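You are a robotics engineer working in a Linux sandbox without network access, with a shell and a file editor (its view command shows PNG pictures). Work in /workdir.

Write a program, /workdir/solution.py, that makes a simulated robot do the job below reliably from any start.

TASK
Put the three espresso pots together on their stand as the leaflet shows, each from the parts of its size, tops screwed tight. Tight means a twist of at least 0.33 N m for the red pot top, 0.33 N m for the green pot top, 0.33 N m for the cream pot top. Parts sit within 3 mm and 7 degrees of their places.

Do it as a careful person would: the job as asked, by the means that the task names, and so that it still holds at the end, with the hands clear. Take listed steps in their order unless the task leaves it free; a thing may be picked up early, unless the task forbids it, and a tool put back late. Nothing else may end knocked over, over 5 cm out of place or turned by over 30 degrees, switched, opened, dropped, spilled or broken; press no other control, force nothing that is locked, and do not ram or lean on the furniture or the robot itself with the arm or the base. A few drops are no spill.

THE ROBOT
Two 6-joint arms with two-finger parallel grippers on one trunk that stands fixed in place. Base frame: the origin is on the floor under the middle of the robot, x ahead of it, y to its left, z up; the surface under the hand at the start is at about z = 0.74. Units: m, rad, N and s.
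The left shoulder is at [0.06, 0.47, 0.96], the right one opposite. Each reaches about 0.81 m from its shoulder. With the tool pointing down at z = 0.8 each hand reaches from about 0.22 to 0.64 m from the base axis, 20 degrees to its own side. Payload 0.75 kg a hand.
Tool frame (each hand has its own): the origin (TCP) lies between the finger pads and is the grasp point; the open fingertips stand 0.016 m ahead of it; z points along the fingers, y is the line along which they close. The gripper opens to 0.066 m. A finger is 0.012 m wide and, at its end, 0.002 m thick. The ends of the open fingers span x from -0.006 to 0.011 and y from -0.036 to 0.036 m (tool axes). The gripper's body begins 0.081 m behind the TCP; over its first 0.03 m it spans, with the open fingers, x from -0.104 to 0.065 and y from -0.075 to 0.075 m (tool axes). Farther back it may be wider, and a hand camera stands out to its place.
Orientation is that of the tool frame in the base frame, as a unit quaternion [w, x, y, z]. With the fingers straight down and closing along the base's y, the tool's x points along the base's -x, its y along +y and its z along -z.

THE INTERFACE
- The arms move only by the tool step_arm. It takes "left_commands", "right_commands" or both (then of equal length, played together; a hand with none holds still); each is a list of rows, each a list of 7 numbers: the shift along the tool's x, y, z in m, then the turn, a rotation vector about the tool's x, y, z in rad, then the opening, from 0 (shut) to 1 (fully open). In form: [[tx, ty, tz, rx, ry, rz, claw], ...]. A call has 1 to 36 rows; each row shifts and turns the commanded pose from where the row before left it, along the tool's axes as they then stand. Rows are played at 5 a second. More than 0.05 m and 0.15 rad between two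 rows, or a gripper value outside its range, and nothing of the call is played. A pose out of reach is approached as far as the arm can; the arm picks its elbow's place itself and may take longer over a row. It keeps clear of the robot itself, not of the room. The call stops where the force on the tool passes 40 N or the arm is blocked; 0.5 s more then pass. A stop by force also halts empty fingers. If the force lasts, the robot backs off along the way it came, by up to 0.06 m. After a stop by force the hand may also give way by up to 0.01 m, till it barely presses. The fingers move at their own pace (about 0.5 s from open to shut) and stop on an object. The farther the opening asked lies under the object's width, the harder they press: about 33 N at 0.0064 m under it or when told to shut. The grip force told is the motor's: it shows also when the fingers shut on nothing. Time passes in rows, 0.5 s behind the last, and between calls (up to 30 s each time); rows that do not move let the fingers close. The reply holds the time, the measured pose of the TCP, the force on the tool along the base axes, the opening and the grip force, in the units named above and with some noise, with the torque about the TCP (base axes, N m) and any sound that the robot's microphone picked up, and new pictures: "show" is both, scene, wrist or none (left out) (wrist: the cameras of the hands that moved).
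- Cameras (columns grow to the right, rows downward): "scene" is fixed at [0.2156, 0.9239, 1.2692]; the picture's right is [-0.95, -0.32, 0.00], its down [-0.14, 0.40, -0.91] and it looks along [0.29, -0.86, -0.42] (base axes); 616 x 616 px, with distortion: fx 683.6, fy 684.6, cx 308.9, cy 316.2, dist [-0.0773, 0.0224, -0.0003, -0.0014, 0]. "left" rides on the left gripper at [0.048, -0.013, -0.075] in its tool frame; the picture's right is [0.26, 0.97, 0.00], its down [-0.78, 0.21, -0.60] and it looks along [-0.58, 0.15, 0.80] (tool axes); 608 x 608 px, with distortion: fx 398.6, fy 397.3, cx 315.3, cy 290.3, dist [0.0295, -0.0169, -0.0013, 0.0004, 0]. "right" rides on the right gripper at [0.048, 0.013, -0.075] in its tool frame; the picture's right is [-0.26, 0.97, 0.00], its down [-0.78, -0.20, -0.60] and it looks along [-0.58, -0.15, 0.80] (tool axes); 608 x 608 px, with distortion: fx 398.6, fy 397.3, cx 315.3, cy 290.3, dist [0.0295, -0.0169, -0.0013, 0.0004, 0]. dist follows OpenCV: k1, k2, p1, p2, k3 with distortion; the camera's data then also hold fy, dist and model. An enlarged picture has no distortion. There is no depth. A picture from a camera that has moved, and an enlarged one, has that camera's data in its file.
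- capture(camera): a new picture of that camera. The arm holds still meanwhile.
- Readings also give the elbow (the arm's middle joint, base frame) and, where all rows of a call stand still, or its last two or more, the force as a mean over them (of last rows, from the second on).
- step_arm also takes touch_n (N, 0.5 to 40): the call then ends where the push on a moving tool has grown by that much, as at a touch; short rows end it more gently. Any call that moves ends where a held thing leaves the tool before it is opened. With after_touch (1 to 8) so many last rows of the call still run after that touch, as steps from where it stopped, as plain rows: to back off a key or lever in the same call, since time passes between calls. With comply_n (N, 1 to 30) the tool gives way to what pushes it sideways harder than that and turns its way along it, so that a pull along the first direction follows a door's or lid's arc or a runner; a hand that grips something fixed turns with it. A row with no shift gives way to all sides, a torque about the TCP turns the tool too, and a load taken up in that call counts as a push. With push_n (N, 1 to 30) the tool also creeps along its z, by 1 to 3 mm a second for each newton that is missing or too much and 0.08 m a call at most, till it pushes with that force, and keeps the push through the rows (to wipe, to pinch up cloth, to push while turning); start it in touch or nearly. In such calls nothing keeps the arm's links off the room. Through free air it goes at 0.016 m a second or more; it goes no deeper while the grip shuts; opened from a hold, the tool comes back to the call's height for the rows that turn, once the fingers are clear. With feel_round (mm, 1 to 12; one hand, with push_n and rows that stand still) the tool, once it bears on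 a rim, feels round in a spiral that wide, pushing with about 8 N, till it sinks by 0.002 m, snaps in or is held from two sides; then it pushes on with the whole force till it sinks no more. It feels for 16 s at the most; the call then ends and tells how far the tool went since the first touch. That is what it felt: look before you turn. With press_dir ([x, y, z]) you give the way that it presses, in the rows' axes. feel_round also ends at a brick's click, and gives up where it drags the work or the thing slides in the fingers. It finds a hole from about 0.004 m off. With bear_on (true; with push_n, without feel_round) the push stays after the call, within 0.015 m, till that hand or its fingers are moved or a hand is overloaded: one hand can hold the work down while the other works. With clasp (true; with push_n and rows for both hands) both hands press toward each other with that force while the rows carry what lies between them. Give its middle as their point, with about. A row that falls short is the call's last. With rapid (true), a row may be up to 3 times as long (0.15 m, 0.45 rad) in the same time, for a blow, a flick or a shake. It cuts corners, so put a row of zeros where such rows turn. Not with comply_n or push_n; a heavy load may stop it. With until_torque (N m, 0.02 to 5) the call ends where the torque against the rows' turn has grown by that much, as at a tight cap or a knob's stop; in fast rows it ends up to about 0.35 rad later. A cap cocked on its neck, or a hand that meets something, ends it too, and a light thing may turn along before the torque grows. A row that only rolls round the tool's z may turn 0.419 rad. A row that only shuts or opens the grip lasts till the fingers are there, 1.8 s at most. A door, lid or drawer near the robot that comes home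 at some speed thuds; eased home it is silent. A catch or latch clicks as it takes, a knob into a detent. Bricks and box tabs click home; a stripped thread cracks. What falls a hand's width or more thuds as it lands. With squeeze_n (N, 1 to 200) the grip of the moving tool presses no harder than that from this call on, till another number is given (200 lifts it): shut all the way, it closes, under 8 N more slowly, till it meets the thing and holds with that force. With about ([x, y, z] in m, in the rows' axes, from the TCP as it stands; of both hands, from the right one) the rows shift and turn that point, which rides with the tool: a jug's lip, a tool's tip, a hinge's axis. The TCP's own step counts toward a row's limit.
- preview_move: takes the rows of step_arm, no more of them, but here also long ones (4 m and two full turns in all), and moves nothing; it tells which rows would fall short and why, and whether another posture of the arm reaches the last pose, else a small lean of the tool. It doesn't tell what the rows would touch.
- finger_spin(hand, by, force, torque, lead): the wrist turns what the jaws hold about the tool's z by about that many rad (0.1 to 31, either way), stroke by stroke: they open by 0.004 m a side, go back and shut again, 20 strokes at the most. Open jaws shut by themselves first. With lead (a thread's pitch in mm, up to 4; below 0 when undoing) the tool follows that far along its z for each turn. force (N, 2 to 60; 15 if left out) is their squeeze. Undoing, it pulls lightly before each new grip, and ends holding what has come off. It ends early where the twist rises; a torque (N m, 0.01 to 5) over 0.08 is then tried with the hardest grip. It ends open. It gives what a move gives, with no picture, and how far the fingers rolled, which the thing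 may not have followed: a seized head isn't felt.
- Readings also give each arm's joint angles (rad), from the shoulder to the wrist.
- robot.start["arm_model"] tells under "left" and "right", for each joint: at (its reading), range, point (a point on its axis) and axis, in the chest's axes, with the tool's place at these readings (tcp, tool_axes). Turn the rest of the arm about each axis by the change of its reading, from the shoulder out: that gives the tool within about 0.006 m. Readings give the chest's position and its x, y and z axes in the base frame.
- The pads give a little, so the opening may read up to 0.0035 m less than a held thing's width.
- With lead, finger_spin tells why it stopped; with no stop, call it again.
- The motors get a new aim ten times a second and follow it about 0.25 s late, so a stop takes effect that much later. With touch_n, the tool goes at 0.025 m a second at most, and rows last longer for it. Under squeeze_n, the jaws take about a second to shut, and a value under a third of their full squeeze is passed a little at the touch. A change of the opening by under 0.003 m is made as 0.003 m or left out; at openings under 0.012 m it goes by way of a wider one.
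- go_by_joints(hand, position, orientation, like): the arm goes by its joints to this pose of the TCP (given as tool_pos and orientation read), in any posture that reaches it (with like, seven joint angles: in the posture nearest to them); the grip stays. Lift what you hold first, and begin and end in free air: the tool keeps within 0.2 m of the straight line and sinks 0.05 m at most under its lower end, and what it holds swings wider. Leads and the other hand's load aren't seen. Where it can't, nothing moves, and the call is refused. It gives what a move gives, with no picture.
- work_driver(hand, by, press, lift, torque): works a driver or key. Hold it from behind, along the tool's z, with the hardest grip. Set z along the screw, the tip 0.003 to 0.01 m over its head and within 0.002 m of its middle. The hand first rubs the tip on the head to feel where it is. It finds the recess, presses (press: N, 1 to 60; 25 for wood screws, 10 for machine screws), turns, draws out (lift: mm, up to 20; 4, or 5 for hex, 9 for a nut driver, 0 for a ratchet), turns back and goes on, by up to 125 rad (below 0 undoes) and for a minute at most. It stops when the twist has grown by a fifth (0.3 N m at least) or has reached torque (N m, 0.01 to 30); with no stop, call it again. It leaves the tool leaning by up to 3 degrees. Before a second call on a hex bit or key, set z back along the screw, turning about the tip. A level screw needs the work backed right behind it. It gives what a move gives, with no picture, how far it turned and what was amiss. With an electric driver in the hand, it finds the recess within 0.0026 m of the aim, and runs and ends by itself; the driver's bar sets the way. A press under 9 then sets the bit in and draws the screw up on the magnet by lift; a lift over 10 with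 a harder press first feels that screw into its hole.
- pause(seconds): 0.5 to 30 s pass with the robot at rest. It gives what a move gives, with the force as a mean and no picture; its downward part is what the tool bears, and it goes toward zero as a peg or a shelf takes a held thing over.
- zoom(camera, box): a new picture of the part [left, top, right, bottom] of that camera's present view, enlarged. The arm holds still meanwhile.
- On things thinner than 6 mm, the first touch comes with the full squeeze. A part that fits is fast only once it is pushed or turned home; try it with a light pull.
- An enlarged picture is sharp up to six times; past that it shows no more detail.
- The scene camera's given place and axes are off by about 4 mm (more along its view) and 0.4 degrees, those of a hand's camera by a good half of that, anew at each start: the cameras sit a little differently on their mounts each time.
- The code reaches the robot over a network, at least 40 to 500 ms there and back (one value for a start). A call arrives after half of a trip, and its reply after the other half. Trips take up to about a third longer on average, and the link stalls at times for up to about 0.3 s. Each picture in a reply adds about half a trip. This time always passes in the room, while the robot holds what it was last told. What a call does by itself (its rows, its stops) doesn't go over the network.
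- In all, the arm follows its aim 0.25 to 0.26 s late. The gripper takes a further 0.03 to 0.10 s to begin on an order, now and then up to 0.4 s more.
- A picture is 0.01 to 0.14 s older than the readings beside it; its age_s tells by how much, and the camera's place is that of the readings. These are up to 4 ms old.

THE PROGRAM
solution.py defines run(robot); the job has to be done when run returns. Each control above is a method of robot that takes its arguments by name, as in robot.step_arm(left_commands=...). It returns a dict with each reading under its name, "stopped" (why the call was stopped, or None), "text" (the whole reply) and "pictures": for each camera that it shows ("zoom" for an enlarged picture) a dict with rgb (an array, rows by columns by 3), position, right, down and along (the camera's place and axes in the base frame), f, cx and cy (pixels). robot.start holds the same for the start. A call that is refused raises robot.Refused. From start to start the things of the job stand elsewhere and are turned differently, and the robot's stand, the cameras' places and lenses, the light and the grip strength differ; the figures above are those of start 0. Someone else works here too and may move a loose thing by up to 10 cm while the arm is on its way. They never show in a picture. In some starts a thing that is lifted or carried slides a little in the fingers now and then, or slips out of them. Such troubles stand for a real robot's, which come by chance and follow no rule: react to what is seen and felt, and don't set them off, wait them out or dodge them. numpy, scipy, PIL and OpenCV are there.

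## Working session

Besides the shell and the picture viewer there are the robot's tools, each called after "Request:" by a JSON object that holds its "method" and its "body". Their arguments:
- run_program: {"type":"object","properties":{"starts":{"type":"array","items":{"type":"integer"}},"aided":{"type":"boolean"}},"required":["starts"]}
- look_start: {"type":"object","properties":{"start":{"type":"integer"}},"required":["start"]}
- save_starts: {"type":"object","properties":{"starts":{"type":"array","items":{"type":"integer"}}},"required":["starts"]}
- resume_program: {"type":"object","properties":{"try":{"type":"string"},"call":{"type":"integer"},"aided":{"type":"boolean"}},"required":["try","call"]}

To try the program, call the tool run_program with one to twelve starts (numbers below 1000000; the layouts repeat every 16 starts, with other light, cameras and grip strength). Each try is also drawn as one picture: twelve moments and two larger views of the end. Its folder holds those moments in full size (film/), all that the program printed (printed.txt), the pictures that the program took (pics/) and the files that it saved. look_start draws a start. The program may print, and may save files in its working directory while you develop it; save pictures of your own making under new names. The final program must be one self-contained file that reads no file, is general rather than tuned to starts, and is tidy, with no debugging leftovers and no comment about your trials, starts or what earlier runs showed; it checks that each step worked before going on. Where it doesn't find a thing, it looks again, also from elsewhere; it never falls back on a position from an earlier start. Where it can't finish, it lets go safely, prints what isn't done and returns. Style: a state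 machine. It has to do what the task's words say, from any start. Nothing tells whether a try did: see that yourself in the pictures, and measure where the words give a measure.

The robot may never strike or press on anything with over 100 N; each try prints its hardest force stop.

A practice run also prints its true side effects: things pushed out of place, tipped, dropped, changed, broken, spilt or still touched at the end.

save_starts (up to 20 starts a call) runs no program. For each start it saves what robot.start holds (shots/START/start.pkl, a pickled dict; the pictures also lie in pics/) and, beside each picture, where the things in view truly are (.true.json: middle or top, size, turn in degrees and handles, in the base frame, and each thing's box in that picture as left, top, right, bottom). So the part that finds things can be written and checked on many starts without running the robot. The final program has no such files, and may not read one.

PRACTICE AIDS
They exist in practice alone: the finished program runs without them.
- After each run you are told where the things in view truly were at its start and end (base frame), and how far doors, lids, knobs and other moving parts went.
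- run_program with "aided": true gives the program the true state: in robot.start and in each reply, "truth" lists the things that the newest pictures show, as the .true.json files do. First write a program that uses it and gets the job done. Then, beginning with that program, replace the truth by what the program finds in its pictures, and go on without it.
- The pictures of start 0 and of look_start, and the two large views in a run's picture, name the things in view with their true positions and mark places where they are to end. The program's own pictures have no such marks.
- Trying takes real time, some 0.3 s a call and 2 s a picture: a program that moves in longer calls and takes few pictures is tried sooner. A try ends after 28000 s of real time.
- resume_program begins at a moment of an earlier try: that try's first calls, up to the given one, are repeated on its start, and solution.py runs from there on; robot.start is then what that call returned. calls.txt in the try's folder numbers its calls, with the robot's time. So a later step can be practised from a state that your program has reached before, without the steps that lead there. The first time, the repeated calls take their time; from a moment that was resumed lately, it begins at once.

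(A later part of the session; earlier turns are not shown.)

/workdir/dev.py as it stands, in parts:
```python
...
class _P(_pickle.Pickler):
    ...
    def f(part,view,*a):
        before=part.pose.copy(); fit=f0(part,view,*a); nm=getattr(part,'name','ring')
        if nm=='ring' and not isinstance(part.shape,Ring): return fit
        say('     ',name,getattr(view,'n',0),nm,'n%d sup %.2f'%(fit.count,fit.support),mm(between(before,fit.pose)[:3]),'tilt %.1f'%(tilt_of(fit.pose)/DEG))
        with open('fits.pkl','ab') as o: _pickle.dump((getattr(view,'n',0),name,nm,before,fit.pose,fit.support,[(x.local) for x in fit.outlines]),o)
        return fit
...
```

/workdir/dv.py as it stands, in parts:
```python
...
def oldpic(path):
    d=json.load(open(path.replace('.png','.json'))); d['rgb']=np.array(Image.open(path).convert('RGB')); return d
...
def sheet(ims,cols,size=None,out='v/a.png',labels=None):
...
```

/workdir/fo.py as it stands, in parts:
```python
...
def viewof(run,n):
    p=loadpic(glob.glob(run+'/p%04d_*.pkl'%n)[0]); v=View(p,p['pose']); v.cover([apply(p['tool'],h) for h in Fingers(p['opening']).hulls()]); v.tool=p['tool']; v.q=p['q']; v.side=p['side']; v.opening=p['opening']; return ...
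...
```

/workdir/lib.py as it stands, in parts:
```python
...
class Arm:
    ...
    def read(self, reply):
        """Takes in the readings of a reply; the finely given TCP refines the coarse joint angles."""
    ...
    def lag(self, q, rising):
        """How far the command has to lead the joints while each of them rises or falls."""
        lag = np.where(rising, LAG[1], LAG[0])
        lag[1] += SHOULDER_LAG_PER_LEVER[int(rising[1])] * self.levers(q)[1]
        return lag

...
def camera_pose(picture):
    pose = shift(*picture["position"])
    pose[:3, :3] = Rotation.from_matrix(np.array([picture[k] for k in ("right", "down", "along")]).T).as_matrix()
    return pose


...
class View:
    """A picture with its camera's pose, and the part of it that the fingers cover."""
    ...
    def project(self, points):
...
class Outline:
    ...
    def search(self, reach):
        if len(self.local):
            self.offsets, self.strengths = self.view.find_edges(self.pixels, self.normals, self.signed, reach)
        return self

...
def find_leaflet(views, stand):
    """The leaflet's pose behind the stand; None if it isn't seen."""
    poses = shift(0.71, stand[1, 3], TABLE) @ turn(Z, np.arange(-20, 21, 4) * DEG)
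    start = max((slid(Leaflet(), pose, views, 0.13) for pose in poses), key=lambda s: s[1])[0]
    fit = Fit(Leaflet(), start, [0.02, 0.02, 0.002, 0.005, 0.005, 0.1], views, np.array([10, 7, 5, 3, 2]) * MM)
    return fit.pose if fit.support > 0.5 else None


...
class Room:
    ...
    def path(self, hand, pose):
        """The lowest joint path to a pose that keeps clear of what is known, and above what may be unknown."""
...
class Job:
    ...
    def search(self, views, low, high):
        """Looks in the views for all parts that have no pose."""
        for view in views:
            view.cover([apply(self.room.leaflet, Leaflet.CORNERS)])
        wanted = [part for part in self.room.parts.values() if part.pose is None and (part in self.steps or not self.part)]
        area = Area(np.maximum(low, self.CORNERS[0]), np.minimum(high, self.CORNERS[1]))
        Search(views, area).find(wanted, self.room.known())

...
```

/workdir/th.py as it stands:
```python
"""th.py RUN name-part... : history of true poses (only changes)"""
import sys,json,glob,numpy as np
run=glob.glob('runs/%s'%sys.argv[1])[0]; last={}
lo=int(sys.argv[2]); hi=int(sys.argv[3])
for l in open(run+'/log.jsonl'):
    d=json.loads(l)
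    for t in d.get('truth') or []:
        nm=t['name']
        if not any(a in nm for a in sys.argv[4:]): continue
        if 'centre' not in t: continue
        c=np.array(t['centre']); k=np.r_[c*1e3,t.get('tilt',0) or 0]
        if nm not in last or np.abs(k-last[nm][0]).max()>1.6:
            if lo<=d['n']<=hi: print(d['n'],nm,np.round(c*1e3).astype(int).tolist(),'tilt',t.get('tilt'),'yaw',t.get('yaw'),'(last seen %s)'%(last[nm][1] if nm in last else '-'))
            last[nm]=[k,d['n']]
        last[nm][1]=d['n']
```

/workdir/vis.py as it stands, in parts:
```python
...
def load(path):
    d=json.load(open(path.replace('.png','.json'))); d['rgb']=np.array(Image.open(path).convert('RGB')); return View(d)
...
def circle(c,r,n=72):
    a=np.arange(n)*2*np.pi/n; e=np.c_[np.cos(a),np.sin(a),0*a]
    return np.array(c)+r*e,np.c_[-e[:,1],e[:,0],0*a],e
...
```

```bash
cd /workdir; sed -n '/== enter small top/,$p' runs/043_start35/dev.txt | head -24 | cut -c1-260; echo; sed -n '/== enter small top/,/approach small lid/p' runs/043_start38/dev.txt | grep -E "enter|way|fz|twists|examined|offset|!!" | cut -c1-250
```

```text
645 == enter small top
      examined 647 small top n175 sup 0.81 [0.1, 0.2, -0.1] tilt 0.4
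      way left [0.39 0.7  0.42] span 39.5 of 36.1 q [-0.77  0.76  1.19  0.53  0.63 -0.89]
      !! recover stopped in row 2 (left hand): the held thing left the tool; the commanded pose is now the measured one open 37.5
      fz [17, 16, 16, 16, 17, 16, 18, 16, 17, 17, 17, 17, 22, 22, 22, 22, 19, 20]
      twists [0.22, 0.22, 0.22, 0.18, 0.22, 0.25, 0.21, 0.22, 0.23, 0.2, 0.23, 0.18, 0.26, 0.24, 0.2, 0.19, 0.28, 0.51] turned 14.3
775   recover
779 == enter small top
      examined 781 small top n184 sup 0.16 [13.6, -12.5, 14.8] tilt 14.2
      !! locate None open 37.5
      way left [0.4  0.65 0.42] span 39.5 of 36.1 q [-0.83  0.62  1.31  0.46  0.72 -0.89]
781   locate
      cpu 10 s
788   survey
      cpu 33 s
      !! recover stopped in row 6 (left hand): the arm was blocked (hand on something outside); the commanded pose is now the measured one open 39.3
      missing ['small top', 'medium top'] bare 57
848   recover
852   survey
      cpu 29 s
      !! recover stopped in row 6 (left hand): the arm was blocked (hand on something outside); the commanded pose is now the measured one open 66.0
      missing ['small top', 'medium top'] bare 57
933   recover
937   survey

691 == enter small top
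      examined 693 small top n179 sup 0.75 [0.2, 0.3, 0.4] tilt 0.4
      way right [0.57 0.8  0.42] span 42.5 of 36.1 q [ 0.46  0.84  1.09  0.72  0.63 -1.12]
      fz [17, 17, 16, 16, 18, 17, 16, 17, 16, 16, 16, 15, 21, 22, 20, 20, 18, 21, 25, 27, 29, 2, 2, 1, 2, 1, 2, 2, 2, 2, 2, 1, 2, 1]
      twists [0.22, 0.28, 0.3, 0.29, 0.33, 0.34, 0.3, 0.31, 0.24, 0.32, 0.28, 0.27, 0.27, 0.03, 0.04, 0.29, 0.3, 0.42, 0.5, 0.51, 0.71, 0.17, 0.19, 0.21, 0.02, 0.14, 0.2, 0.21, 0.08, 0.2, 0.21, 0.22, 0.2, -0.05] turned 28.6
      examined 960 small top n0 sup 0.00 [-14.0, -14.0, 0.0] tilt 0.0
      !! recover None open 23.7
      offset [0.6, 0.7, -4.7] recover True False 
964 == enter small top
      examined 966 small top n192 sup 0.70 [1.0, 2.1, -0.5] tilt 0.4
      way right [0.58 0.8  0.42] span 40.2 of 36.1 q [ 0.46  0.85  1.09  0.73  0.62 -1.13]
      fz [24, 26, 28]
      twists [0.22, 0.28, 0.3, 0.29, 0.33, 0.34, 0.3, 0.31, 0.24, 0.32, 0.28, 0.27, 0.27, 0.03, 0.04, 0.29, 0.3, 0.42, 0.5, 0.51, 0.71, 0.17, 0.19, 0.21, 0.02, 0.14, 0.2, 0.21, 0.08, 0.2, 0.21, 0.22, 0.2, -0.05, 0.55, 0.7, 0.83] turned 31.1
      examined 998 small top n172 sup 0.76 [0.0, -1.2, 0.2] tilt 0.5
      offset [0.7, 1.8, -4.9] choose True True 
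      examined 1001 medium top n164 sup 0.73 [-0.9, 0.5, 0.8] tilt 0.1
      examined 1003 medium top n176 sup 0.74 [0.1, -0.3, 0.0] tilt 0.2
      !! recover None open 5.3
      offset [1.3, -0.6, -0.0] choose True False 
1041 == enter medium top
      examined 1043 medium top n135 sup 0.87 [-0.6, -1.7, -0.3] tilt 0.2
      way left [1.31 0.85 0.42] span 49.4 of 44.1 q [-0.79  0.98  0.79  0.65  0.67 -0.97]
      !! recover stopped in row 13 (left hand): the force on the tool passed its limit at 40 N (the readings are from after the stop); the commanded pose is now the measured one open 52.9
      fz [15, 16, 15, 16, 16, 15, 14, 16, 16, 15, 15, 17, 21, 22, 22, 22, 21, 26, 26]
      twists [0.24, 0.07, 0.21, 0.25, 0.25, 0.26, 0.24, 0.25, 0.18, 0.25, 0.24, 0.02, 0.2, 0.24, 0.31, 0.28, 0.47, 0.52] turned 15.1
1184 == enter medium top
      examined 1186 medium top n136 sup 0.85 [1.0, -0.6, 0.8] tilt 0.3
      way left [1.3  0.85 0.42] span 47.5 of 44.1 q [-0.79  0.98  0.79  0.6   0.65 -0.92]
      !! recover stopped in row 3 (left hand): the force on the tool passed its limit at 40 N (the readings are from after the stop); the commanded pose is now the measured one open 49.5
      fz [25, 25]
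      twists [0.24, 0.07, 0.21, 0.25, 0.25, 0.26, 0.24, 0.25, 0.18, 0.25, 0.24, 0.02, 0.2, 0.24, 0.31, 0.28, 0.47, 0.52, 0.69] turned 16.0
1206 == enter medium top
      examined 1208 medium top n134 sup 0.83 [0.7, -0.4, -0.7] tilt 0.2
      way left [1.36 0.85 0.42] span 47.8 of 44.1 q [-0.79  0.99  0.78  0.61  0.65 -0.94]
      !! recover stopped in row 3 (left hand): the force on the tool passed its limit at 40 N (the readings are from after the stop); the commanded pose is now the measured one open 45.8
      fz [29, 29]
      twists [0.24, 0.07, 0.21, 0.25, 0.25, 0.26, 0.24, 0.25, 0.18, 0.25, 0.24, 0.02, 0.2, 0.24, 0.31, 0.28, 0.47, 0.52, 0.69, 0.59] turned 16.8
1229 == enter medium top
      examined 1231 medium top n135 sup 0.85 [0.2, -0.2, 0.7] tilt 0.3
      way left [1.38 0.85 0.42] span 48.2 of 44.1 q [-0.8   0.99  0.79  0.69  0.67 -1.02]
      !! recover stopped in row 18 (left hand): the force on the tool passed its limit at 40 N (the readings are from after the stop); the commanded pose is now the measured one open 48.3
      fz [29]
      twists [0.24, 0.07, 0.21, 0.25, 0.25, 0.26, 0.24, 0.25, 0.18, 0.25, 0.24, 0.02, 0.2, 0.24, 0.31, 0.28, 0.47, 0.52, 0.69, 0.59] turned 16.8
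1248 == enter medium top
      examined 1250 medium top n134 sup 0.87 [0.1, 0.8, -0.3] tilt 0.2
      way left [1.37 0.85 0.42] span 44.1 of 44.1 q [-0.79  0.99  0.78  0.63  0.68 -0.96]
      !! recover stopped in row 3 (left hand): the force on the tool passed its limit at 40 N (the readings are from after the stop); the commanded pose is now the measured one open 41.6
      fz [29]
      twists [0.24, 0.07, 0.21, 0.25, 0.25, 0.26, 0.24, 0.25, 0.18, 0.25, 0.24, 0.02, 0.2, 0.24, 0.31, 0.28, 0.47, 0.52, 0.69, 0.59] turned 16.8
1261 == enter medium top
      examined 1263 medium top n133 sup 0.85 [0.2, 0.3, -0.6] tilt 0.2
      way left [1.35 0.85 0.42] span 47.5 of 44.1 q [-0.8   0.99  0.8   0.66  0.65 -1.  ]
      fz [29]
      twists [0.24, 0.07, 0.21, 0.25, 0.25, 0.26, 0.24, 0.25, 0.18, 0.25, 0.24, 0.02, 0.2, 0.24, 0.31, 0.28, 0.47, 0.52, 0.69, 0.59, 0.68] turned 17.6
      examined 1279 medium top n156 sup 0.80 [0.4, -0.5, 0.2] tilt 0.1
      offset [1.7, -1.7, -5.3] choose True True 
      examined 1281 large top n161 sup 0.73 [-1.1, 0.4, 1.0] tilt 0.4
      !! recover None open 3.5
      !! recover None open 3.7
      !! recover None open 3.5
      !! recover None open 3.5
      !! recover None open 3.5
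      !! recover None open 3.5
      !! recover None open 3.5
      !! recover None open 3.5
      !! recover None open 3.5
```

```bash
cd /workdir; python3 fo.py 043_start36 529 542 043_start41 114 137 043_start33 625 043_start0 169 043_start37 172 043_start35 781 043_start38 960; for k in 0 33 34 35 38 41 42; do grep -E "way |twists" runs/043_start$k/dev.txt | awk '/way/{w=$0} /twists/{print w; print $0}' | sed 's/  */ /g; s/0\././g; s/, / /g' | cut -c1-170 | tail -$([ $k = 38 ] && echo 0 || echo 6); done; python3 - <<'E'
import json
L=[json.loads(l) for l in open('/workdir/runs/043_start35/log.jsonl')]
for d in L[762:782]: print(d['n'],d['call'],d['kw'],d.get('left_tool_pos'),d.get('left_force'),d.get('left_opening'),(d.get('text') or [''])[0][:200], [ (t['centre'],t['tilt']) for t in d.get('truth') or [] if t['name']=='red pot top'])
E
```

```text
 way right [.07 .15 .9 ] span 41.8 of 44.1 q [ .67 .61 1.28 .16 1.22 -.98]
 twists [.11 .09 .08 .09 .12 .12 .25 .54 .73] turned 16.2
 way left [.05 . .9 ] span 35.1 of 36.1 q [-.76 .31 1.84 .06 .94 -.96]
 twists [.27 .18 .15 .16 .15 .12 .25 .81 .8] turned 16.2
 way left [.06 .05 .9 ] span 41.9 of 44.1 q [-.96 .62 1.27 .09 1.2 -.98]
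 twists [.07 .07 .03 .06 .01 .07 .09 .66 .72] turned 16.2
 way left [.1 .25 .77] span 49.9 of 52.1 q [-.77 .58 1.3 .26 1.09 -.97]
 twists [.1 .07 .07 .08 .15 .09 .06 .11 .71 .85] turned 15.4
 way left [.11 .3 .65] span 3.4 of 36.1 q [-1.06 .65 1.3 .26 1. -.87]
 twists [.1 .1 .11 .15 .08 .1 .11 .08 .07 .26 .54 .53] turned 15.5
 way right [.21 .5 .42] span 42.6 of 44.1 q [ .72 .69 1.21 .29 .82 -.67]
 twists [.16 .18 .14 .16 .12 .04 .14 .08 .09 .12 .1 .09 .14 .14 .19 .57 .76] turned 14.3
 way left [.16 .4 .49] span 49.0 of 52.1 q [-.82 .63 1.24 .24 .98 -.68]
 twists [.11 .11 .1 .12 .13 .09 .04 .06 .12 .07 .09 .1 .31 .7 .67] turned 14.6
 way left [.39 .7 .42] span 39.5 of 36.1 q [-.77 .76 1.19 .53 .63 -.89]
 twists [.22 .22 .22 .18 .22 .25 .21 .22 .23 .2 .23 .18 .26 .24 .2 .19 .28 .51] turned 14.3
 way left [.08 .2 .9 ] span 44.1 of 44.1 q [-.88 .64 1.22 .13 1.18 -1.03]
 twists [.1 .1 .11 .14 .12 .08 .17 .72 .66] turned 16.2
 way right [.24 .5 .42] span 33.0 of 36.1 q [ .83 .74 1.18 .25 .77 -.59]
 twists [.13 .13 .09 .05 .13 .17 .15 .1 .19 .17 .12 .12 .16 .18 .14 .43 .58 .56] turned 15.1
763 step_arm {'left_commands': 1} [0.5622, 0.0661, 0.863] [-12.9, 12.7, 5.7] 0.0375  []
764 step_arm {'left_commands': 4} [0.5629, 0.066, 0.863] [4.9, -6.2, 15.3] 0.0375  []
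765 step_arm {'left_commands': 2} [0.5628, 0.0662, 0.8629] [4.2, -3.6, 24.6] 0.038  []
766 step_arm {'left_commands': 18} [0.559, 0.0603, 0.8679] [-9.3, 4.3, 19.3] 0.038  []
767 step_arm {'left_commands': 2} [0.5596, 0.0601, 0.8681] [-12.2, 8.3, 6.1] 0.0377  []
768 step_arm {'left_commands': 2} [0.5599, 0.06, 0.8681] [-12.2, 7.2, 6.0] 0.0375  []
769 step_arm {'left_commands': 12} [0.5623, 0.0657, 0.863] [-11.4, 12.8, 3.8] 0.0375  []
770 step_arm {'left_commands': 1} [0.5624, 0.0664, 0.8633] [-10.7, 11.3, 2.0] 0.0375  []
771 step_arm {'left_commands': 1} [0.5624, 0.0664, 0.8632] [-5.9, 5.2, 3.9] 0.0375  []
772 step_arm {'left_commands': 4} [0.5624, 0.0662, 0.8629] [1.3, -3.0, 11.8] 0.0375  []
773 step_arm {'left_commands': 2} [0.562, 0.0667, 0.8629] [7.5, -6.8, 22.4] 0.038  []
774 step_arm {'left_commands': 18} [0.5596, 0.0614, 0.8681] [-11.4, 6.2, 20.5] 0.038  []
775 step_arm {'left_commands': 2} [0.5611, 0.0598, 0.8686] [-7.3, 4.5, 0.5] 0.0375 stopped in row 2 (left hand): the held thing left the tool; the commanded pose is now the measured one []
776 pause {'seconds': 1} [0.561, 0.0599, 0.8687] [-5.1, 2.9, -0.3] 0.0375  []
777 go_by_joints {'hand': 'left', 'position': [0.56459845710163, 0.057883780879126254, 0.8920414059482915], 'orientation': [0.3072748790948585, 0.4693755395752171, 0.8031792505897436, -0.200429146951764], 'like': [0.579, 0.782, 0.0, 1.171, 0.613, 0.642, -0.867]} [0.561, 0.0602, 0.8686] [-5.8, 2.0, -2.4] 0.0375  []
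778 step_arm {'left_commands': 1} [0.5605, 0.0603, 0.8688] [-4.7, 2.4, -0.5] 0.0375  []
779 step_arm {'left_commands': 4} [0.5596, 0.0616, 0.8963] [-0.5, -1.6, -9.4] 0.0375  []
780 step_arm {'left_commands': 12} [0.5103, 0.0657, 0.9028] [0.1, 1.4, 2.0] 0.0375  []
781 zoom {'camera': 'left', 'box': [200, 0, 510, 310]} None None None  []
782 step_arm {'left_commands': 9} [0.4222, 0.0716, 0.971] [-19.1, 18.7, -9.3] 0.038  []
```

View /workdir/v/a.png

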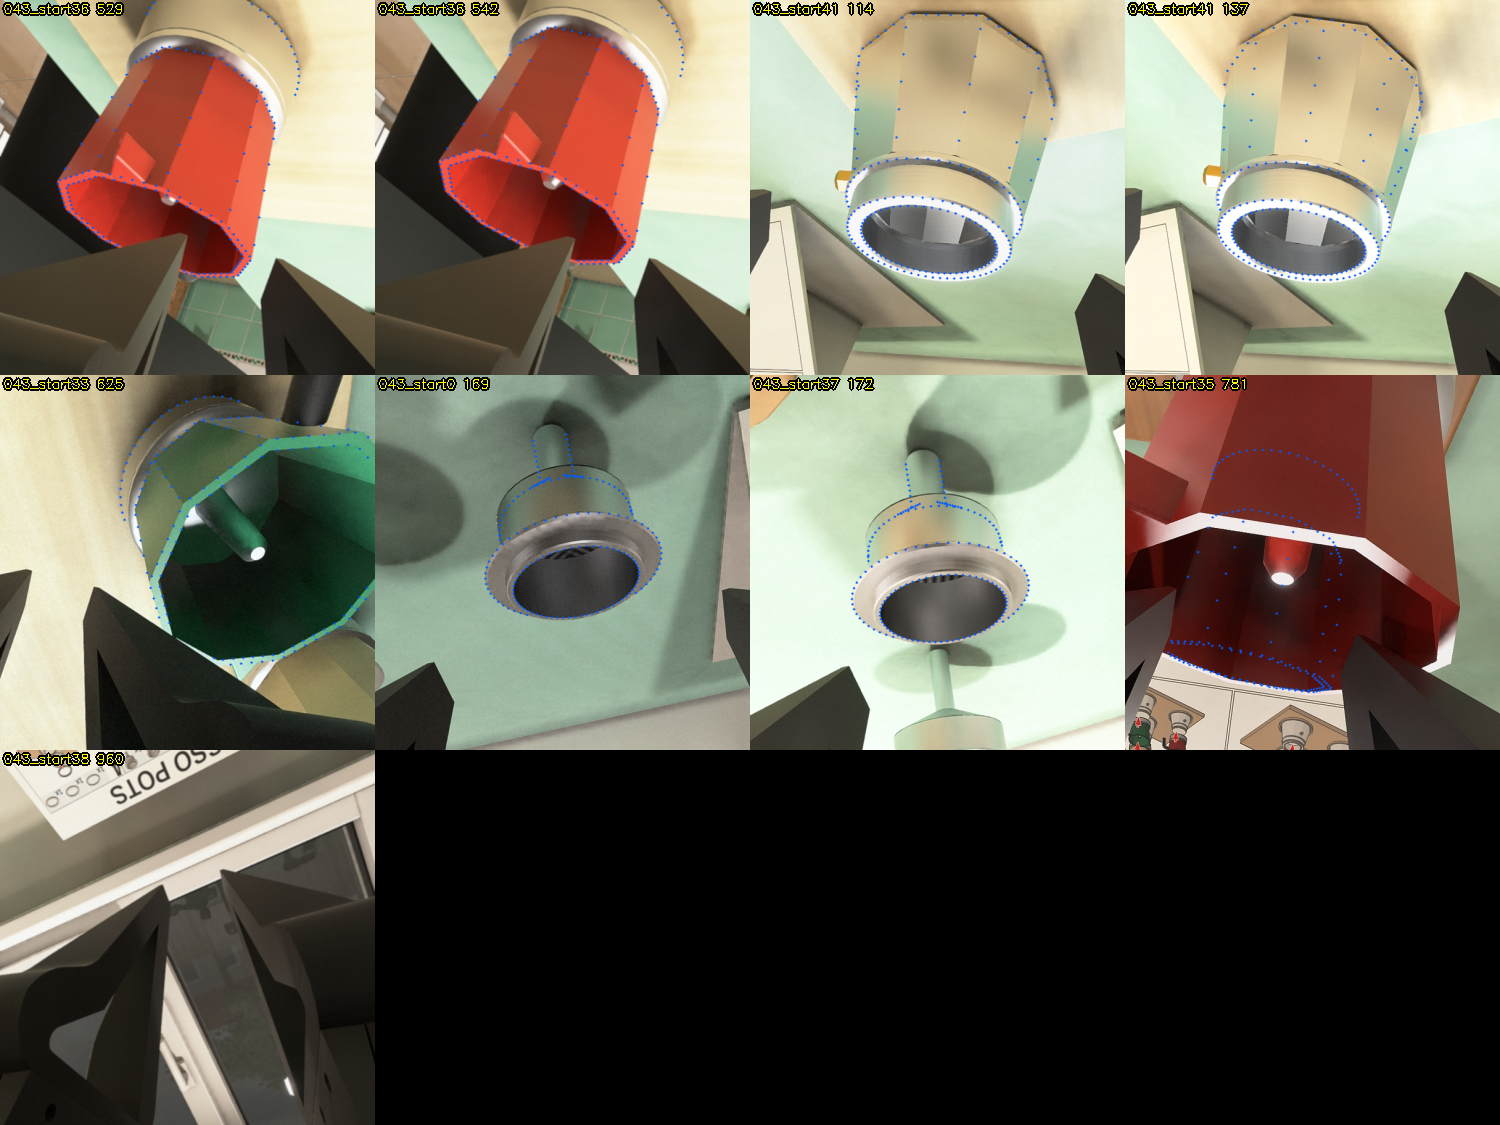

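```bash
cd /workdir; python3 - <<'E'
import json,re
def show(k,pat,side,a=-3,b=22):
    txt=open('/workdir/runs/043_start%d/dev.txt'%k).read()
    n=int(re.search(r'(\d+) == enter '+pat,txt).group(1))
    L={d['n']:d for d in map(json.loads,open('/workdir/runs/043_start%d/log.jsonl'%k))}
    print('start',k,pat)
    for i in range(n+1,n+b):
        d=L[i]
        if d['call']=='step_arm': print(i,{a[:5]:b for a,b in d['kw'].items()},d.get(side+'_tool_pos'),d.get(side+'_force'),d.get(side+'_opening'),d.get(side+'_grasp_force'),(d.get('text') or [''])[0][:100])
show(34,'small top','left',b=26)
show(35,'small top','left',b=20)
E
grep -n "" runs/043_start35/calls.txt | sed -n '654,658p' | cut -c1-400
```

```text
start 34 small top
521 {'left_': 7} [0.3427, -0.0408, 0.9046] [-8.4, 20.2, -1.0] 0.0165 0.1 
523 {'left_': 6} [0.3681, 0.0125, 0.8879] [9.5, -19.0, -2.1] 0.0165 0.1 
524 {'left_': 6} [0.3678, 0.0121, 0.8638] [0.3, -0.4, 4.9] 0.0165 0.0 
525 {'left_': 1} [0.3679, 0.0127, 0.8611] [-3.2, 4.6, 2.3] 0.0165 0.0 
526 {'left_': 1} [0.3672, 0.0116, 0.8616] [-0.7, 1.9, 3.1] 0.0165 0.1 
527 {'left_': 1} [0.3677, 0.0118, 0.8617] [-0.5, 3.3, 3.8] 0.0165 0.1 
528 {'left_': 1} [0.3676, 0.0119, 0.8612] [-2.3, 6.1, 2.5] 0.0165 0.0 
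529 {'left_': 1} [0.3672, 0.0134, 0.8609] [-5.0, 10.1, -0.7] 0.0165 0.0 
530 {'left_': 3, 'squee': 200} [0.3672, 0.0137, 0.8609] [0.7, -1.1, 0.8] 0.0314 0.0 
531 {'left_': 4} [0.3658, 0.0133, 0.8588] [-2.1, 2.2, 5.2] 0.0272 0.0 
532 {'left_': 2} [0.366, 0.0136, 0.8585] [-0.5, 3.7, 11.2] 0.0278 0.0 
533 {'left_': 20} [0.3604, 0.0098, 0.8585] [-6.0, 6.5, 10.5] 0.0286 0.2 
534 {'left_': 2} [0.3602, 0.0102, 0.854] [-6.1, 6.9, -0.1] 0.0232 0.0 
535 {'left_': 2} [0.3613, 0.0105, 0.8545] [-5.2, 7.1, -1.6] 0.0138 0.1 
536 {'left_': 13} [0.3679, 0.013, 0.861] [-8.0, 14.3, 0.1] 0.0138 0.1 
537 {'left_': 4} [0.3666, 0.013, 0.8577] [0.6, 1.4, 4.9] 0.0286 0.1 
538 {'left_': 2} [0.3665, 0.0132, 0.8574] [-1.4, 4.6, 11.1] 0.029 0.1 
539 {'left_': 20} [0.3615, 0.01, 0.8581] [-6.4, 6.3, 10.2] 0.0291 0.1 
540 {'left_': 2} [0.3615, 0.0095, 0.8567] [-8.4, 11.5, -1.3] 0.0273 0.0 
541 {'left_': 2} [0.3618, 0.0094, 0.8569] [-2.6, 1.8, 2.1] 0.0144 0.1 
542 {'left_': 13} [0.3673, 0.0134, 0.8605] [-8.4, 15.8, 0.4] 0.0144 0.0 
543 {'left_': 1} [0.3675, 0.0124, 0.8609] [-7.8, 14.6, 1.1] 0.0144 0.0 
544 {'left_': 4} [0.367, 0.0127, 0.8568] [-2.1, 6.8, 5.4] 0.0282 0.0 
545 {'left_': 2} [0.367, 0.0129, 0.8565] [1.1, -0.7, 12.2] 0.0285 0.1 
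start 35 small top
646 {'left_': 10} [0.511, 0.0408, 0.9102] [-10.9, 14.3, -0.2] 0.0161 0.1 
648 {'left_': 6} [0.5612, 0.0668, 0.8912] [-12.6, 11.3, 1.8] 0.0161 0.0 
649 {'left_': 1} [0.5626, 0.0664, 0.8925] [-13.9, 13.3, 0.6] 0.0161 0.0 
650 {'left_': 6} [0.5626, 0.0673, 0.869] [1.9, -2.6, 4.1] 0.0161 0.0 
651 {'left_': 1} [0.5625, 0.0681, 0.8665] [3.3, -3.8, 4.6] 0.0161 0.1 
652 {'left_': 3, 'squee': 200} [0.5636, 0.0672, 0.8713] [-7.9, 6.7, 6.7] 0.0405 0.0 
653 {'left_': 4} [0.5598, 0.0675, 0.8663] [-5.6, 5.4, 11.2] 0.0357 0.0 
654 {'left_': 2} [0.5598, 0.0676, 0.8664] [-0.6, -1.5, 19.4] 0.0363 0.1 
655 {'left_': 18} [0.5594, 0.0633, 0.8741] [-15.2, 11.6, 16.9] 0.0398 0.0 
656 {'left_': 2} [0.5601, 0.0617, 0.8729] [-9.7, 7.0, 4.0] 0.0363 0.0 
657 {'left_': 2} [0.5613, 0.0614, 0.873] [-6.9, 4.9, 2.3] 0.0205 0.0 
658 {'left_': 12} [0.5602, 0.0683, 0.866] [-12.5, 14.1, 1.9] 0.0205 0.0 
659 {'left_': 1} [0.5624, 0.0668, 0.8664] [-13.2, 12.3, 1.2] 0.0205 0.0 
660 {'left_': 4} [0.5623, 0.0655, 0.8671] [-2.1, 1.6, 9.2] 0.0357 0.1 
661 {'left_': 2} [0.5612, 0.0656, 0.8674] [-9.9, 7.9, 16.8] 0.037 0.1 
662 {'left_': 18} [0.5599, 0.0637, 0.8747] [-14.1, 10.0, 16.4] 0.0412 0.2 
663 {'left_': 2} [0.5596, 0.063, 0.8716] [-12.6, 7.7, 2.1] 0.035 0.0 
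664 {'left_': 2} [0.5598, 0.0629, 0.8715] [-11.9, 8.3, 1.9] 0.0209 0.1 
654:654 1137.3 s step_arm
655:655 1141.8 s step_arm
656:656 1143.1 s step_arm
657:657 1144.8 s step_arm
658:658 1148.1 s step_arm
```

```bash
cd /workdir; python3 - <<'E'
import json,re
L={d['n']:d for d in map(json.loads,open('/workdir/runs/043_start35/log.jsonl'))}
side='left'
print([(i,round(L[i][side+'_opening']*1e3,1)) for i in range(664,776) if L[i]['kw'].get('left_commands')==12])
for i in range(741,766):
    d=L[i]
    if d['call']=='step_arm': print(i,d['kw']['left_commands'],d.get(side+'_tool_pos'),d.get(side+'_force'),d.get(side+'_opening'),d.get(side+'_grasp_force'),(d.get('text') or [''])[0][:100])
for i in range(782,790):
    d=L[i]
    if d['call']=='step_arm': print(i,d['kw'],d.get(side+'_tool_pos'),d.get(side+'_force'),d.get(side+'_opening'),d.get(side+'_grasp_force'),(d.get('text') or [''])[0][:100])
E
python3 - <<'E'
import cv2,sys
sys.path.insert(0,'/workdir')
import os; os.chdir('/workdir')
from fo import *
v=viewof('runs/043_start35',781); w=viewof('runs/043_start35',647)
import glob
ps=sorted(glob.glob('runs/043_start35/p078[2-9]*')); print(ps)
sheet([w.rgb,v.rgb,viewof('runs/043_start35',int(ps[0].split('/p')[1][:4])).rgb],3,500)
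E
```

```text
[(665, 20.9), (671, 20.7), (679, 20.0), (686, 20.7), (694, 21.2), (700, 20.7), (708, 20.7), (715, 20.2), (722, 20.5), (728, 20.9), (735, 20.9), (742, 20.5), (749, 20.7), (755, 20.9), (761, 37.7), (769, 37.5)]
741 2 [0.5604, 0.0609, 0.8664] [-10.7, 6.8, 2.0] 0.0205 0.0 
742 12 [0.561, 0.069, 0.8612] [-13.2, 13.5, 0.4] 0.0205 0.0 
743 1 [0.562, 0.067, 0.8623] [-11.5, 13.0, 1.6] 0.0205 0.0 
744 4 [0.562, 0.0648, 0.8633] [-5.9, 5.1, 12.0] 0.0357 0.0 
745 2 [0.5607, 0.0651, 0.8631] [5.0, -7.4, 22.0] 0.0368 0.0 
746 18 [0.5585, 0.0624, 0.8694] [-9.3, 5.9, 21.5] 0.0391 0.0 
747 2 [0.5596, 0.0614, 0.8686] [-15.5, 10.2, 2.3] 0.0357 0.0 
748 2 [0.5597, 0.0613, 0.8684] [-5.3, 3.6, 2.9] 0.0207 0.1 
749 12 [0.5617, 0.0678, 0.8609] [-9.4, 10.8, 2.2] 0.0207 0.1 
750 4 [0.5614, 0.0659, 0.8616] [0.1, -1.7, 12.5] 0.0334 0.0 
751 2 [0.5597, 0.0661, 0.8623] [6.9, -8.6, 23.3] 0.0361 0.0 
752 18 [0.5582, 0.0626, 0.8688] [-13.8, 7.6, 21.9] 0.0384 0.1 
753 2 [0.5615, 0.0613, 0.8691] [-3.1, 2.9, 5.9] 0.0368 0.1 
754 2 [0.5604, 0.0613, 0.8685] [-5.9, 4.3, 2.6] 0.0209 0.0 
755 12 [0.5619, 0.0676, 0.8608] [-5.9, 6.5, 2.1] 0.0209 0.1 
756 4 [0.5614, 0.0661, 0.8619] [-0.8, -0.7, 10.2] 0.0347 0.0 
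757 2 [0.5609, 0.0666, 0.8628] [8.2, -9.2, 23.8] 0.0382 0.1 
758 18 [0.5585, 0.0618, 0.8682] [-11.3, 6.3, 21.5] 0.0384 0.1 
759 2 [0.5593, 0.0617, 0.8685] [-17.1, 10.9, 5.3] 0.0382 2.5 
760 2 [0.5596, 0.0615, 0.8686] [-11.2, 8.1, 5.0] 0.038 32.0 
761 12 [0.5616, 0.0666, 0.8636] [-12.8, 11.1, 3.1] 0.0377 31.8 
762 1 [0.562, 0.0664, 0.8634] [-11.4, 12.2, 4.1] 0.0377 31.6 
763 1 [0.5622, 0.0661, 0.863] [-12.9, 12.7, 5.7] 0.0375 31.7 
764 4 [0.5629, 0.066, 0.863] [4.9, -6.2, 15.3] 0.0375 32.8 
765 2 [0.5628, 0.0662, 0.8629] [4.2, -3.6, 24.6] 0.038 0.0 
782 {'left_commands': 9} [0.4222, 0.0716, 0.971] [-19.1, 18.7, -9.3] 0.038 0.0 
784 {'left_commands': 5} [0.4993, 0.1378, 0.967] [-19.9, 13.9, -6.4] 0.038 0.1 
786 {'left_commands': 13} [0.3022, 0.4655, 1.0309] [9.3, -0.5, 3.5] 0.038 0.1 
787 {'right_commands': 16} [0.301, 0.4656, 1.0303] [8.9, -1.7, 1.9] 0.0382 0.1 
789 {'right_commands': 9} [0.3003, 0.4658, 1.0299] [4.4, -0.8, -1.4] 0.0382 0.0 
['runs/043_start35/p0783_left.pkl', 'runs/043_start35/p0785_left.pkl', 'runs/043_start35/p0788_right.pkl']
```

View /workdir/v/a.png

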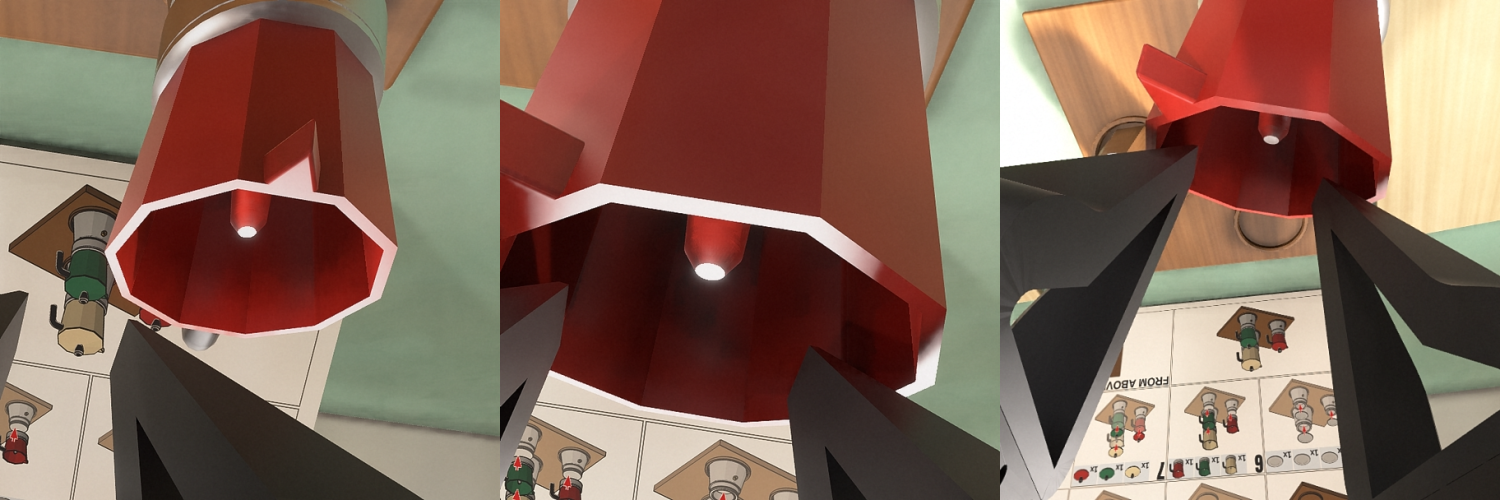

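```bash
cd /workdir; python3 - <<'E'
import json,re,numpy as np
L={d['n']:d for d in map(json.loads,open('/workdir/runs/043_start38/log.jsonl'))}
G={g[0]:g for g in map(json.loads,open('/workdir/runs/043_start38/lag.jsonl'))}
side='right'
i0=[i for i in range(700,960) if L[i]['kw'].get('right_commands',0)>=15 and L[i]['right_force'][2]<5][0]
for i in range(i0-12,i0+4):
    d=L[i]
    if d['call']=='step_arm': print(i,d['kw']['right_commands'],d.get(side+'_tool_pos'),d.get(side+'_force'),d.get(side+'_opening'),np.round(G[i][4],2),np.round(np.subtract(G[i][5],G[i][4]),2),(d.get('text') or [''])[0][:160])
print(set(t[:60] for k in (0,33,34,35,36,37,38,39,40,41,42) for d in map(json.loads,open('/workdir/runs/043_start%d/log.jsonl'%k)) for t in (d.get('text') or []) if not t.startswith('stopped in')))
E
cat runs/043_start43/dev.txt; cat runs/043_start43/printed.txt; tail -3 runs/043_start43/calls.txt; grep -h -A1 "cpu" runs/043_start*/dev.txt | grep cpu | sort -k2 -n | tail -8
```

```text
847 1 [0.6191, -0.1091, 0.8605] [-14.9, -7.7, 2.5] 0.0237 [ 0.47  0.84  1.12  0.69  0.59 -1.08] [-0.    0.01 -0.02  0.02 -0.02 -0.01] 
848 1 [0.62, -0.1073, 0.8613] [-13.8, -7.2, 4.5] 0.0237 [ 0.47  0.84  1.12  0.7   0.59 -1.09] [-0.    0.01 -0.02  0.02 -0.02 -0.02] 
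849 4 [0.6212, -0.1071, 0.8628] [4.6, 2.5, 11.4] 0.0386 [ 0.47  0.84  1.11  0.69  0.59 -1.09] [-0.    0.03 -0.01 -0.    0.01 -0.01] 
850 2 [0.6195, -0.1097, 0.8617] [6.7, 0.0, 35.0] 0.0403 [ 0.46  0.84  1.11  0.7   0.6  -1.09] [ 0.    0.09  0.01 -0.02  0.02  0.  ] 
851 20 [0.6177, -0.1167, 0.8685] [-13.5, -10.5, 29.1] 0.0414 [ 0.68  0.81  1.14 -0.72  0.62  0.91] [-0.01  0.09 -0.    0.01  0.02  0.03] 
852 3 [0.6229, -0.1187, 0.8662] [-7.2, -5.3, 2.7] 0.0386 [ 0.67  0.83  1.13 -0.73  0.61  0.93] [-0.    0.01 -0.03 -0.   -0.01  0.  ] 
853 2 [0.623, -0.1175, 0.8676] [-12.4, -9.8, 0.8] 0.0237 [ 0.67  0.83  1.12 -0.72  0.61  0.91] [-0.    0.01 -0.02 -0.02 -0.01  0.02] 
854 13 [0.6166, -0.1086, 0.8649] [-18.0, -7.1, 3.1] 0.0237 [ 0.47  0.83  1.12  0.67  0.61 -1.07] [-0.    0.01 -0.02  0.01 -0.   -0.01] 
855 1 [0.6189, -0.1085, 0.8601] [-14.3, -6.2, 2.8] 0.0237 [ 0.47  0.84  1.11  0.69  0.6  -1.08] [-0.    0.01 -0.02  0.02 -0.02 -0.01] 
856 1 [0.6215, -0.1082, 0.8622] [-4.7, -3.1, 3.5] 0.0235 [ 0.47  0.84  1.11  0.7   0.59 -1.09] [-0.    0.01 -0.02  0.02 -0.01 -0.01] 
857 4 [0.6195, -0.1071, 0.8628] [5.1, 1.5, 10.2] 0.0393 [ 0.47  0.84  1.11  0.69  0.61 -1.08] [-0.    0.03 -0.01  0.   -0.   -0.01] 
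858 2 [0.6182, -0.1099, 0.8618] [20.6, 8.1, 32.8] 0.0407 [ 0.46  0.84  1.11  0.69  0.62 -1.07] [ 0.    0.08  0.02 -0.01  0.01 -0.01] 
859 20 [0.6264, -0.1265, 0.879] [-13.7, -11.5, 1.5] 0.0467 [ 0.67  0.81  1.12 -0.73  0.64  0.96] [ 0.01  0.1   0.02  0.02 -0.01 -0.02] 
860 3 [0.6379, -0.1175, 0.918] [5.7, 4.3, -5.1] 0.0407 [ 0.67  0.78  1.08 -0.76  0.63  0.96] [ 0.01  0.05  0.02  0.02 -0.02 -0.03] 
861 2 [0.6382, -0.1156, 0.9207] [10.1, 7.1, -5.6] 0.0237 [ 0.67  0.78  1.08 -0.77  0.62  0.97] [ 0.    0.06  0.02  0.03 -0.01 -0.04] 
862 14 [0.6331, -0.1068, 0.9466] [-15.1, -6.2, 0.7] 0.0237 [ 0.46  0.73  1.09  0.69  0.59 -1.07] [ 0.    0.11  0.   -0.01  0.02 -0.01] 
{'heard: thud', 'stops so far: 5, the hardest at 40 N', 'stops so far: 3, the hardest at 53 N', 'stops so far: 2', 'stops so far: 2, the hardest at 53 N', 'stops so far: 1, the hardest at 40 N', 'stops so far: 2, the hardest at 40 N', 'stops so far: 3, the hardest at 40 N', 'stops so far: 1', 'stops so far: 4, the hardest at 40 N', 'stops so far: 3'}
0   calibrate
36   survey
116 197.4 s capture
117 199.7 s step_arm
118 199.8 s capture
      cpu 53 s
      cpu 54 s
      cpu 54 s
      cpu 56 s
      cpu 60 s
      cpu 65 s
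      cpu 79 s
      cpu 135 s
```

```bash
cd /workdir; cat dv.py; cat > t_s43.py <<'E'
from fo import *
import time,resource
exec(open('dev.py').read().split('def scenezoom')[0].split("class _P")[0].split("class Rec")[0])
run='runs/043_start43'
class U(pickle.Unpickler):
    def persistent_load(s,i): return None if i=='robot' else np.zeros((608,608,3),np.uint8) if i=='blank' else globals()[i[4:]]
    def find_class(s,m,n): return globals()[n] if n in globals() and not m.startswith('numpy') else super().find_class(m,n)
n,truth,job=U(open(glob.glob(run+'/ck*_survey.pkl')[0],'rb')).load()
ns=sorted(int(p.split('/p')[1][:4]) for p in glob.glob(run+'/p0*.pkl')); ns=[k for k in ns if k>n]; print(ns)
views=[viewof(run,k) for k in ns]
job.room.leaflet=find_leaflet(views[:20],job.room.stand)
for vs in (views[:20],views):
    t=time.time(); job.search(vs,*job.CORNERS); print(len(vs),time.time()-t,resource.getrusage(0).ru_maxrss/1e3,[p.name for p in job.room.parts.values() if p.pose is None])
E
timeout 550 python3 t_s43.py
```

```text
from lib import *
import pickle,json,glob,os,sys
from PIL import Image
np.set_printoptions(precision=3,suppress=True,linewidth=200)
def oldpic(path):
    d=json.load(open(path.replace('.png','.json'))); d['rgb']=np.array(Image.open(path).convert('RGB')); return d
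def loadpic(f):
    d=pickle.load(open(f,'rb')); d['rgb']=cv2.imdecode(np.frombuffer(d['rgb'],np.uint8),1)[...,::-1].copy(); return d
def drawo(o,pose=None,im=None,k=1,col=(255,0,0)):
    v=o.view
    if im is None: im=cv2.resize(v.rgb,None,fx=k,fy=k,interpolation=cv2.INTER_CUBIC)
    px=o.pixels if pose is None else v.project(apply(pose,o.local))
    m=o.misses(pose) if pose is not None else o.offsets
    for u,s,e in zip((px+.5)*k-.5,o.strengths,m):
        cv2.circle(im,(int(u[0]*16),int(u[1]*16)),12,(0,0,255) if (s>2 and abs(e)<1.2) else col,-1,cv2.LINE_AA,4)
    return im
def sheet(ims,cols,size=None,out='v/a.png',labels=None):
    if size: ims=[cv2.resize(i,(size,int(size*i.shape[0]/i.shape[1])),interpolation=cv2.INTER_AREA if size<i.shape[1] else cv2.INTER_CUBIC) for i in ims]
    h=max(i.shape[0] for i in ims);w=max(i.shape[1] for i in ims);R=(len(ims)+cols-1)//cols
    M=np.zeros((h*R,w*cols,3),np.uint8)
    for k,i in enumerate(ims):
        M[k//cols*h:k//cols*h+i.shape[0],k%cols*w:k%cols*w+i.shape[1]]=i
        if labels is not None:
            cv2.putText(M,str(labels[k]),(k%cols*w+3,k//cols*h+13),0,.45,(0,0,0),3);cv2.putText(M,str(labels[k]),(k%cols*w+3,k//cols*h+13),0,.45,(255,255,0))
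    Image.fromarray(M).save(out)
class R0: start=pickle.load(open('/workdir/shots/0/start.pkl','rb'))
[38, 40, 42, 44, 46, 48, 50, 52, 54, 56, 59, 61, 63, 65, 67, 69, 71, 73, 75, 77, 79, 81, 83, 85, 87, 89, 91, 93, 95, 97, 100, 102, 104, 106, 108, 110, 112, 114, 116, 118]
20 27.464663982391357 502.236 ['large basket']
40 10.682528972625732 638.696 ['large basket']
```

```bash
cd /workdir; python3 - <<'E'
import json,re,numpy as np
L={d['n']:d for d in map(json.loads,open('/workdir/runs/043_start40/log.jsonl'))}
G={g[0]:g for g in map(json.loads,open('/workdir/runs/043_start40/lag.jsonl'))}
side='left'
for i,d in L.items():
    if d.get('stopped') and 'force' in d['stopped']:
        print(i,d['kw'],'from q',np.round(G[i][3],2),'at',d['left_tool_pos'],d['left_force'],'q',np.round(G[i][4],2),'elbow',d['left_elbow'],'prev',[L[j].get('left_tool_pos') for j in (i-2,i-1)], 'right',d['right_tool_pos'])
E
grep -E "approach|examined|locate|survey|missing" runs/043_start40/dev.txt | sed -n '/medium basket/,$p' | head -12 | cut -c1-140; python3 th.py 043_start40 0 600 coffee | cut -c1-80 | head -8;  python3 th.py 043_start39 0 600 "small coffee"; python3 th.py 043_start43 0 600 "coffee"; python3 th.py 043_start41 0 900 "medium coffee" | tail -4; python3 th.py 043_start39 0 900 "medium coffee" | tail -4;  python3 th.py 043_start42 0 900 "large coffee" | tail -3
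```

```text
323 {'left_commands': 6} from q [0.26 0.74 0.72 0.05 1.8  0.08] at [0.5674, 0.5788, 0.9813] [-1.8, 0.3, -0.2] q [ 0.19  0.73  0.72  0.06  1.81 -0.01] elbow [0.301, 0.5161, 1.1429] prev [[0.5618, 0.6125, 0.9744], None] right [0.302, -0.4801, 1.0339]
501 {'left_commands': 8} from q [ 0.23  0.77  0.72 -0.18  1.45  0.85] at [0.6446, 0.5638, 0.9639] [-15.1, -3.2, -0.3] q [ 0.22  0.76  0.75 -0.17  1.42  0.73] elbow [0.3041, 0.5232, 1.137] prev [[0.642, 0.5708, 0.962], None] right [0.3029, -0.4791, 1.0327]
584 {'left_commands': 6} from q [0.25 0.71 0.7  0.07 1.72 0.82] at [0.6404, 0.57, 0.9658] [7.1, 1.1, 9.8] q [ 0.23  0.78  0.7  -0.17  1.48  0.83] elbow [0.3061, 0.5271, 1.132] prev [[0.5781, 0.6172, 0.9941], None] right [0.3038, -0.478, 1.0306]
368 == approach medium basket right cost 1.97 final True pitch 1.40 at [611.6, -331.9, 746.9]
      examined 370 medium basket n156 sup 0.31 [1.0, 1.5, 1.3] tilt 63.3
      !! locate None open 65.5
370   locate
376 == approach large basket right cost 0.76 final True pitch 0.70 at [743.4, -400.5, 740.5]
      examined 378 large basket n154 sup 0.67 [-1.9, 2.0, 1.7] tilt 0.8
      examined 413 large basket n35 sup 0.34 [6.5, 3.3, -6.0] tilt 0.7
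      !! locate None open 66.1
      offset [0.0, 0.0, 0.0] locate False True TRUE [5.0, 0.0, 10.5] tilt 18 yaw -127.0 (0)
413   locate
420   survey
      missing ['medium basket', 'large basket'] bare 52
1 small coffee basket [638, -228, 754] tilt 64 yaw 85.0 (last seen -)
1 medium coffee basket [642, -330, 756] tilt 64 yaw 114.0 (last seen -)
1 large coffee basket [746, -402, 771] tilt 0 yaw -141.0 (last seen -)
386 large coffee basket [745, -400, 794] tilt 1 yaw -141.0 (last seen 385)
387 large coffee basket [388, 44, 869] tilt 1 yaw -125.0 (last seen 386)
390 large coffee basket [442, -5, 816] tilt 0 yaw -128.0 (last seen 389)
392 large coffee basket [443, -5, 813] tilt 0 yaw -129.0 (last seen 391)
393 large coffee basket [445, -3, 814] tilt 1 yaw -130.0 (last seen 392)
1 small coffee basket [754, -205, 763] tilt 0 yaw 137.0 (last seen -)
1 small coffee basket [523, -431, 771] tilt 0 yaw -176.0 (last seen -)
1 medium coffee basket [437, -488, 767] tilt 0 yaw 45.0 (last seen -)
1 large coffee basket [690, -371, 758] tilt 65 yaw -53.0 (last seen -)
307 medium coffee basket [527, -1, 803] tilt 9 yaw 90.0 (last seen 306)
309 medium coffee basket [529, -1, 803] tilt 9 yaw 92.0 (last seen 308)
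311 medium coffee basket [527, -2, 802] tilt 11 yaw 93.0 (last seen 310)
313 medium coffee basket [527, -3, 799] tilt 23 yaw 94.0 (last seen 312)
327 medium coffee basket [564, -10, 802] tilt 10 yaw 148.0 (last seen 326)
328 medium coffee basket [564, -10, 798] tilt 21 yaw 150.0 (last seen 327)
344 medium coffee basket [561, -8, 800] tilt 21 yaw 148.0 (last seen 343)
347 medium coffee basket [562, -11, 798] tilt 19 yaw 148.0 (last seen 346)
321 large coffee basket [561, -85, 806] tilt 7 yaw -148.0 (last seen 320)
322 large coffee basket [562, -85, 805] tilt 11 yaw -148.0 (last seen 321)
323 large coffee basket [561, -86, 801] tilt 16 yaw -146.0 (last seen 322)
```

```bash
cd /workdir; python3 - <<'E'
from fo import *
ims=[]
for k in (39,40,43):
    p=sorted(glob.glob('runs/043_start%d/film/*'%k)); ims.append(np.array(Image.open(p[0]).convert('RGB'))); print(p[0],ims[-1].shape)
sheet(ims,3,500)
E
```

```text
runs/043_start39/film/00_0s.png (400, 640, 3)
runs/043_start40/film/00_0s.png (400, 640, 3)
runs/043_start43/film/00_0s.png (400, 640, 3)
```

View /workdir/v/a.png

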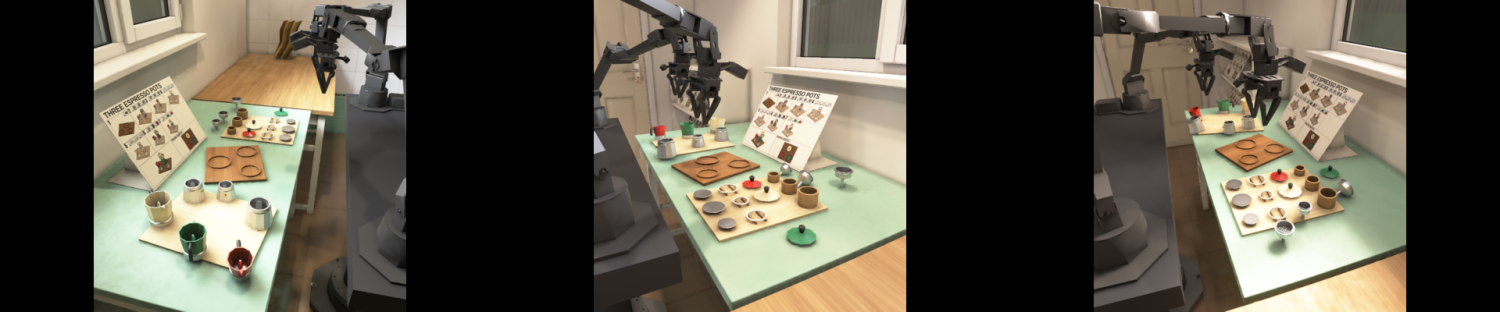

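```bash
cd /workdir; python3 - <<'E'
from fo import *
run='runs/043_start40'
ims=[]
ns=sorted(int(p.split('/p')[1][:4]) for p in glob.glob(run+'/p0*_left.pkl'))
print([n for n in ns if 315<n<330 or 495<n<503 or 578<n<586])
fs=sorted(glob.glob(run+'/pics/*scene*png')); print(fs[:3])
p=oldpic(fs[0]); v=View(p,camera_pose(p)); print(p['position'])
im=cv2.resize(p['rgb'],None,fx=1.6,fy=1.6,interpolation=cv2.INTER_CUBIC)
for P in [(0.5674,0.5788,0.9813),(0.6446,0.5638,0.9639),(0.6446,0.5638,0.74),(0.6446,0.5638,1.16)]:
    u=v.project(np.array(P))*1.6; cv2.circle(im,(int(u[0]),int(u[1])),4,(255,0,255),-1)
ims=[im[:600,:750]]
fl=sorted(glob.glob(run+'/film/*')); print([f[-12:] for f in fl])
ims.append(viewof(run,322).rgb)
sheet(ims,2,750)
E
```

```text
[316, 318, 320, 322, 329, 496, 498, 500, 579, 581, 583]
['runs/043_start40/pics/000_scene.png', 'runs/043_start40/pics/008_scene.png']
[0.0961, -1.0021, 1.1389]
['lm/00_0s.png', 'm/01_39s.png', 'm/02_80s.png', '/03_120s.png', '/04_174s.png', '/05_246s.png', '/06_306s.png', '/07_467s.png', '/08_678s.png', '/09_864s.png', '10_1013s.png', '11_1176s.png']
```

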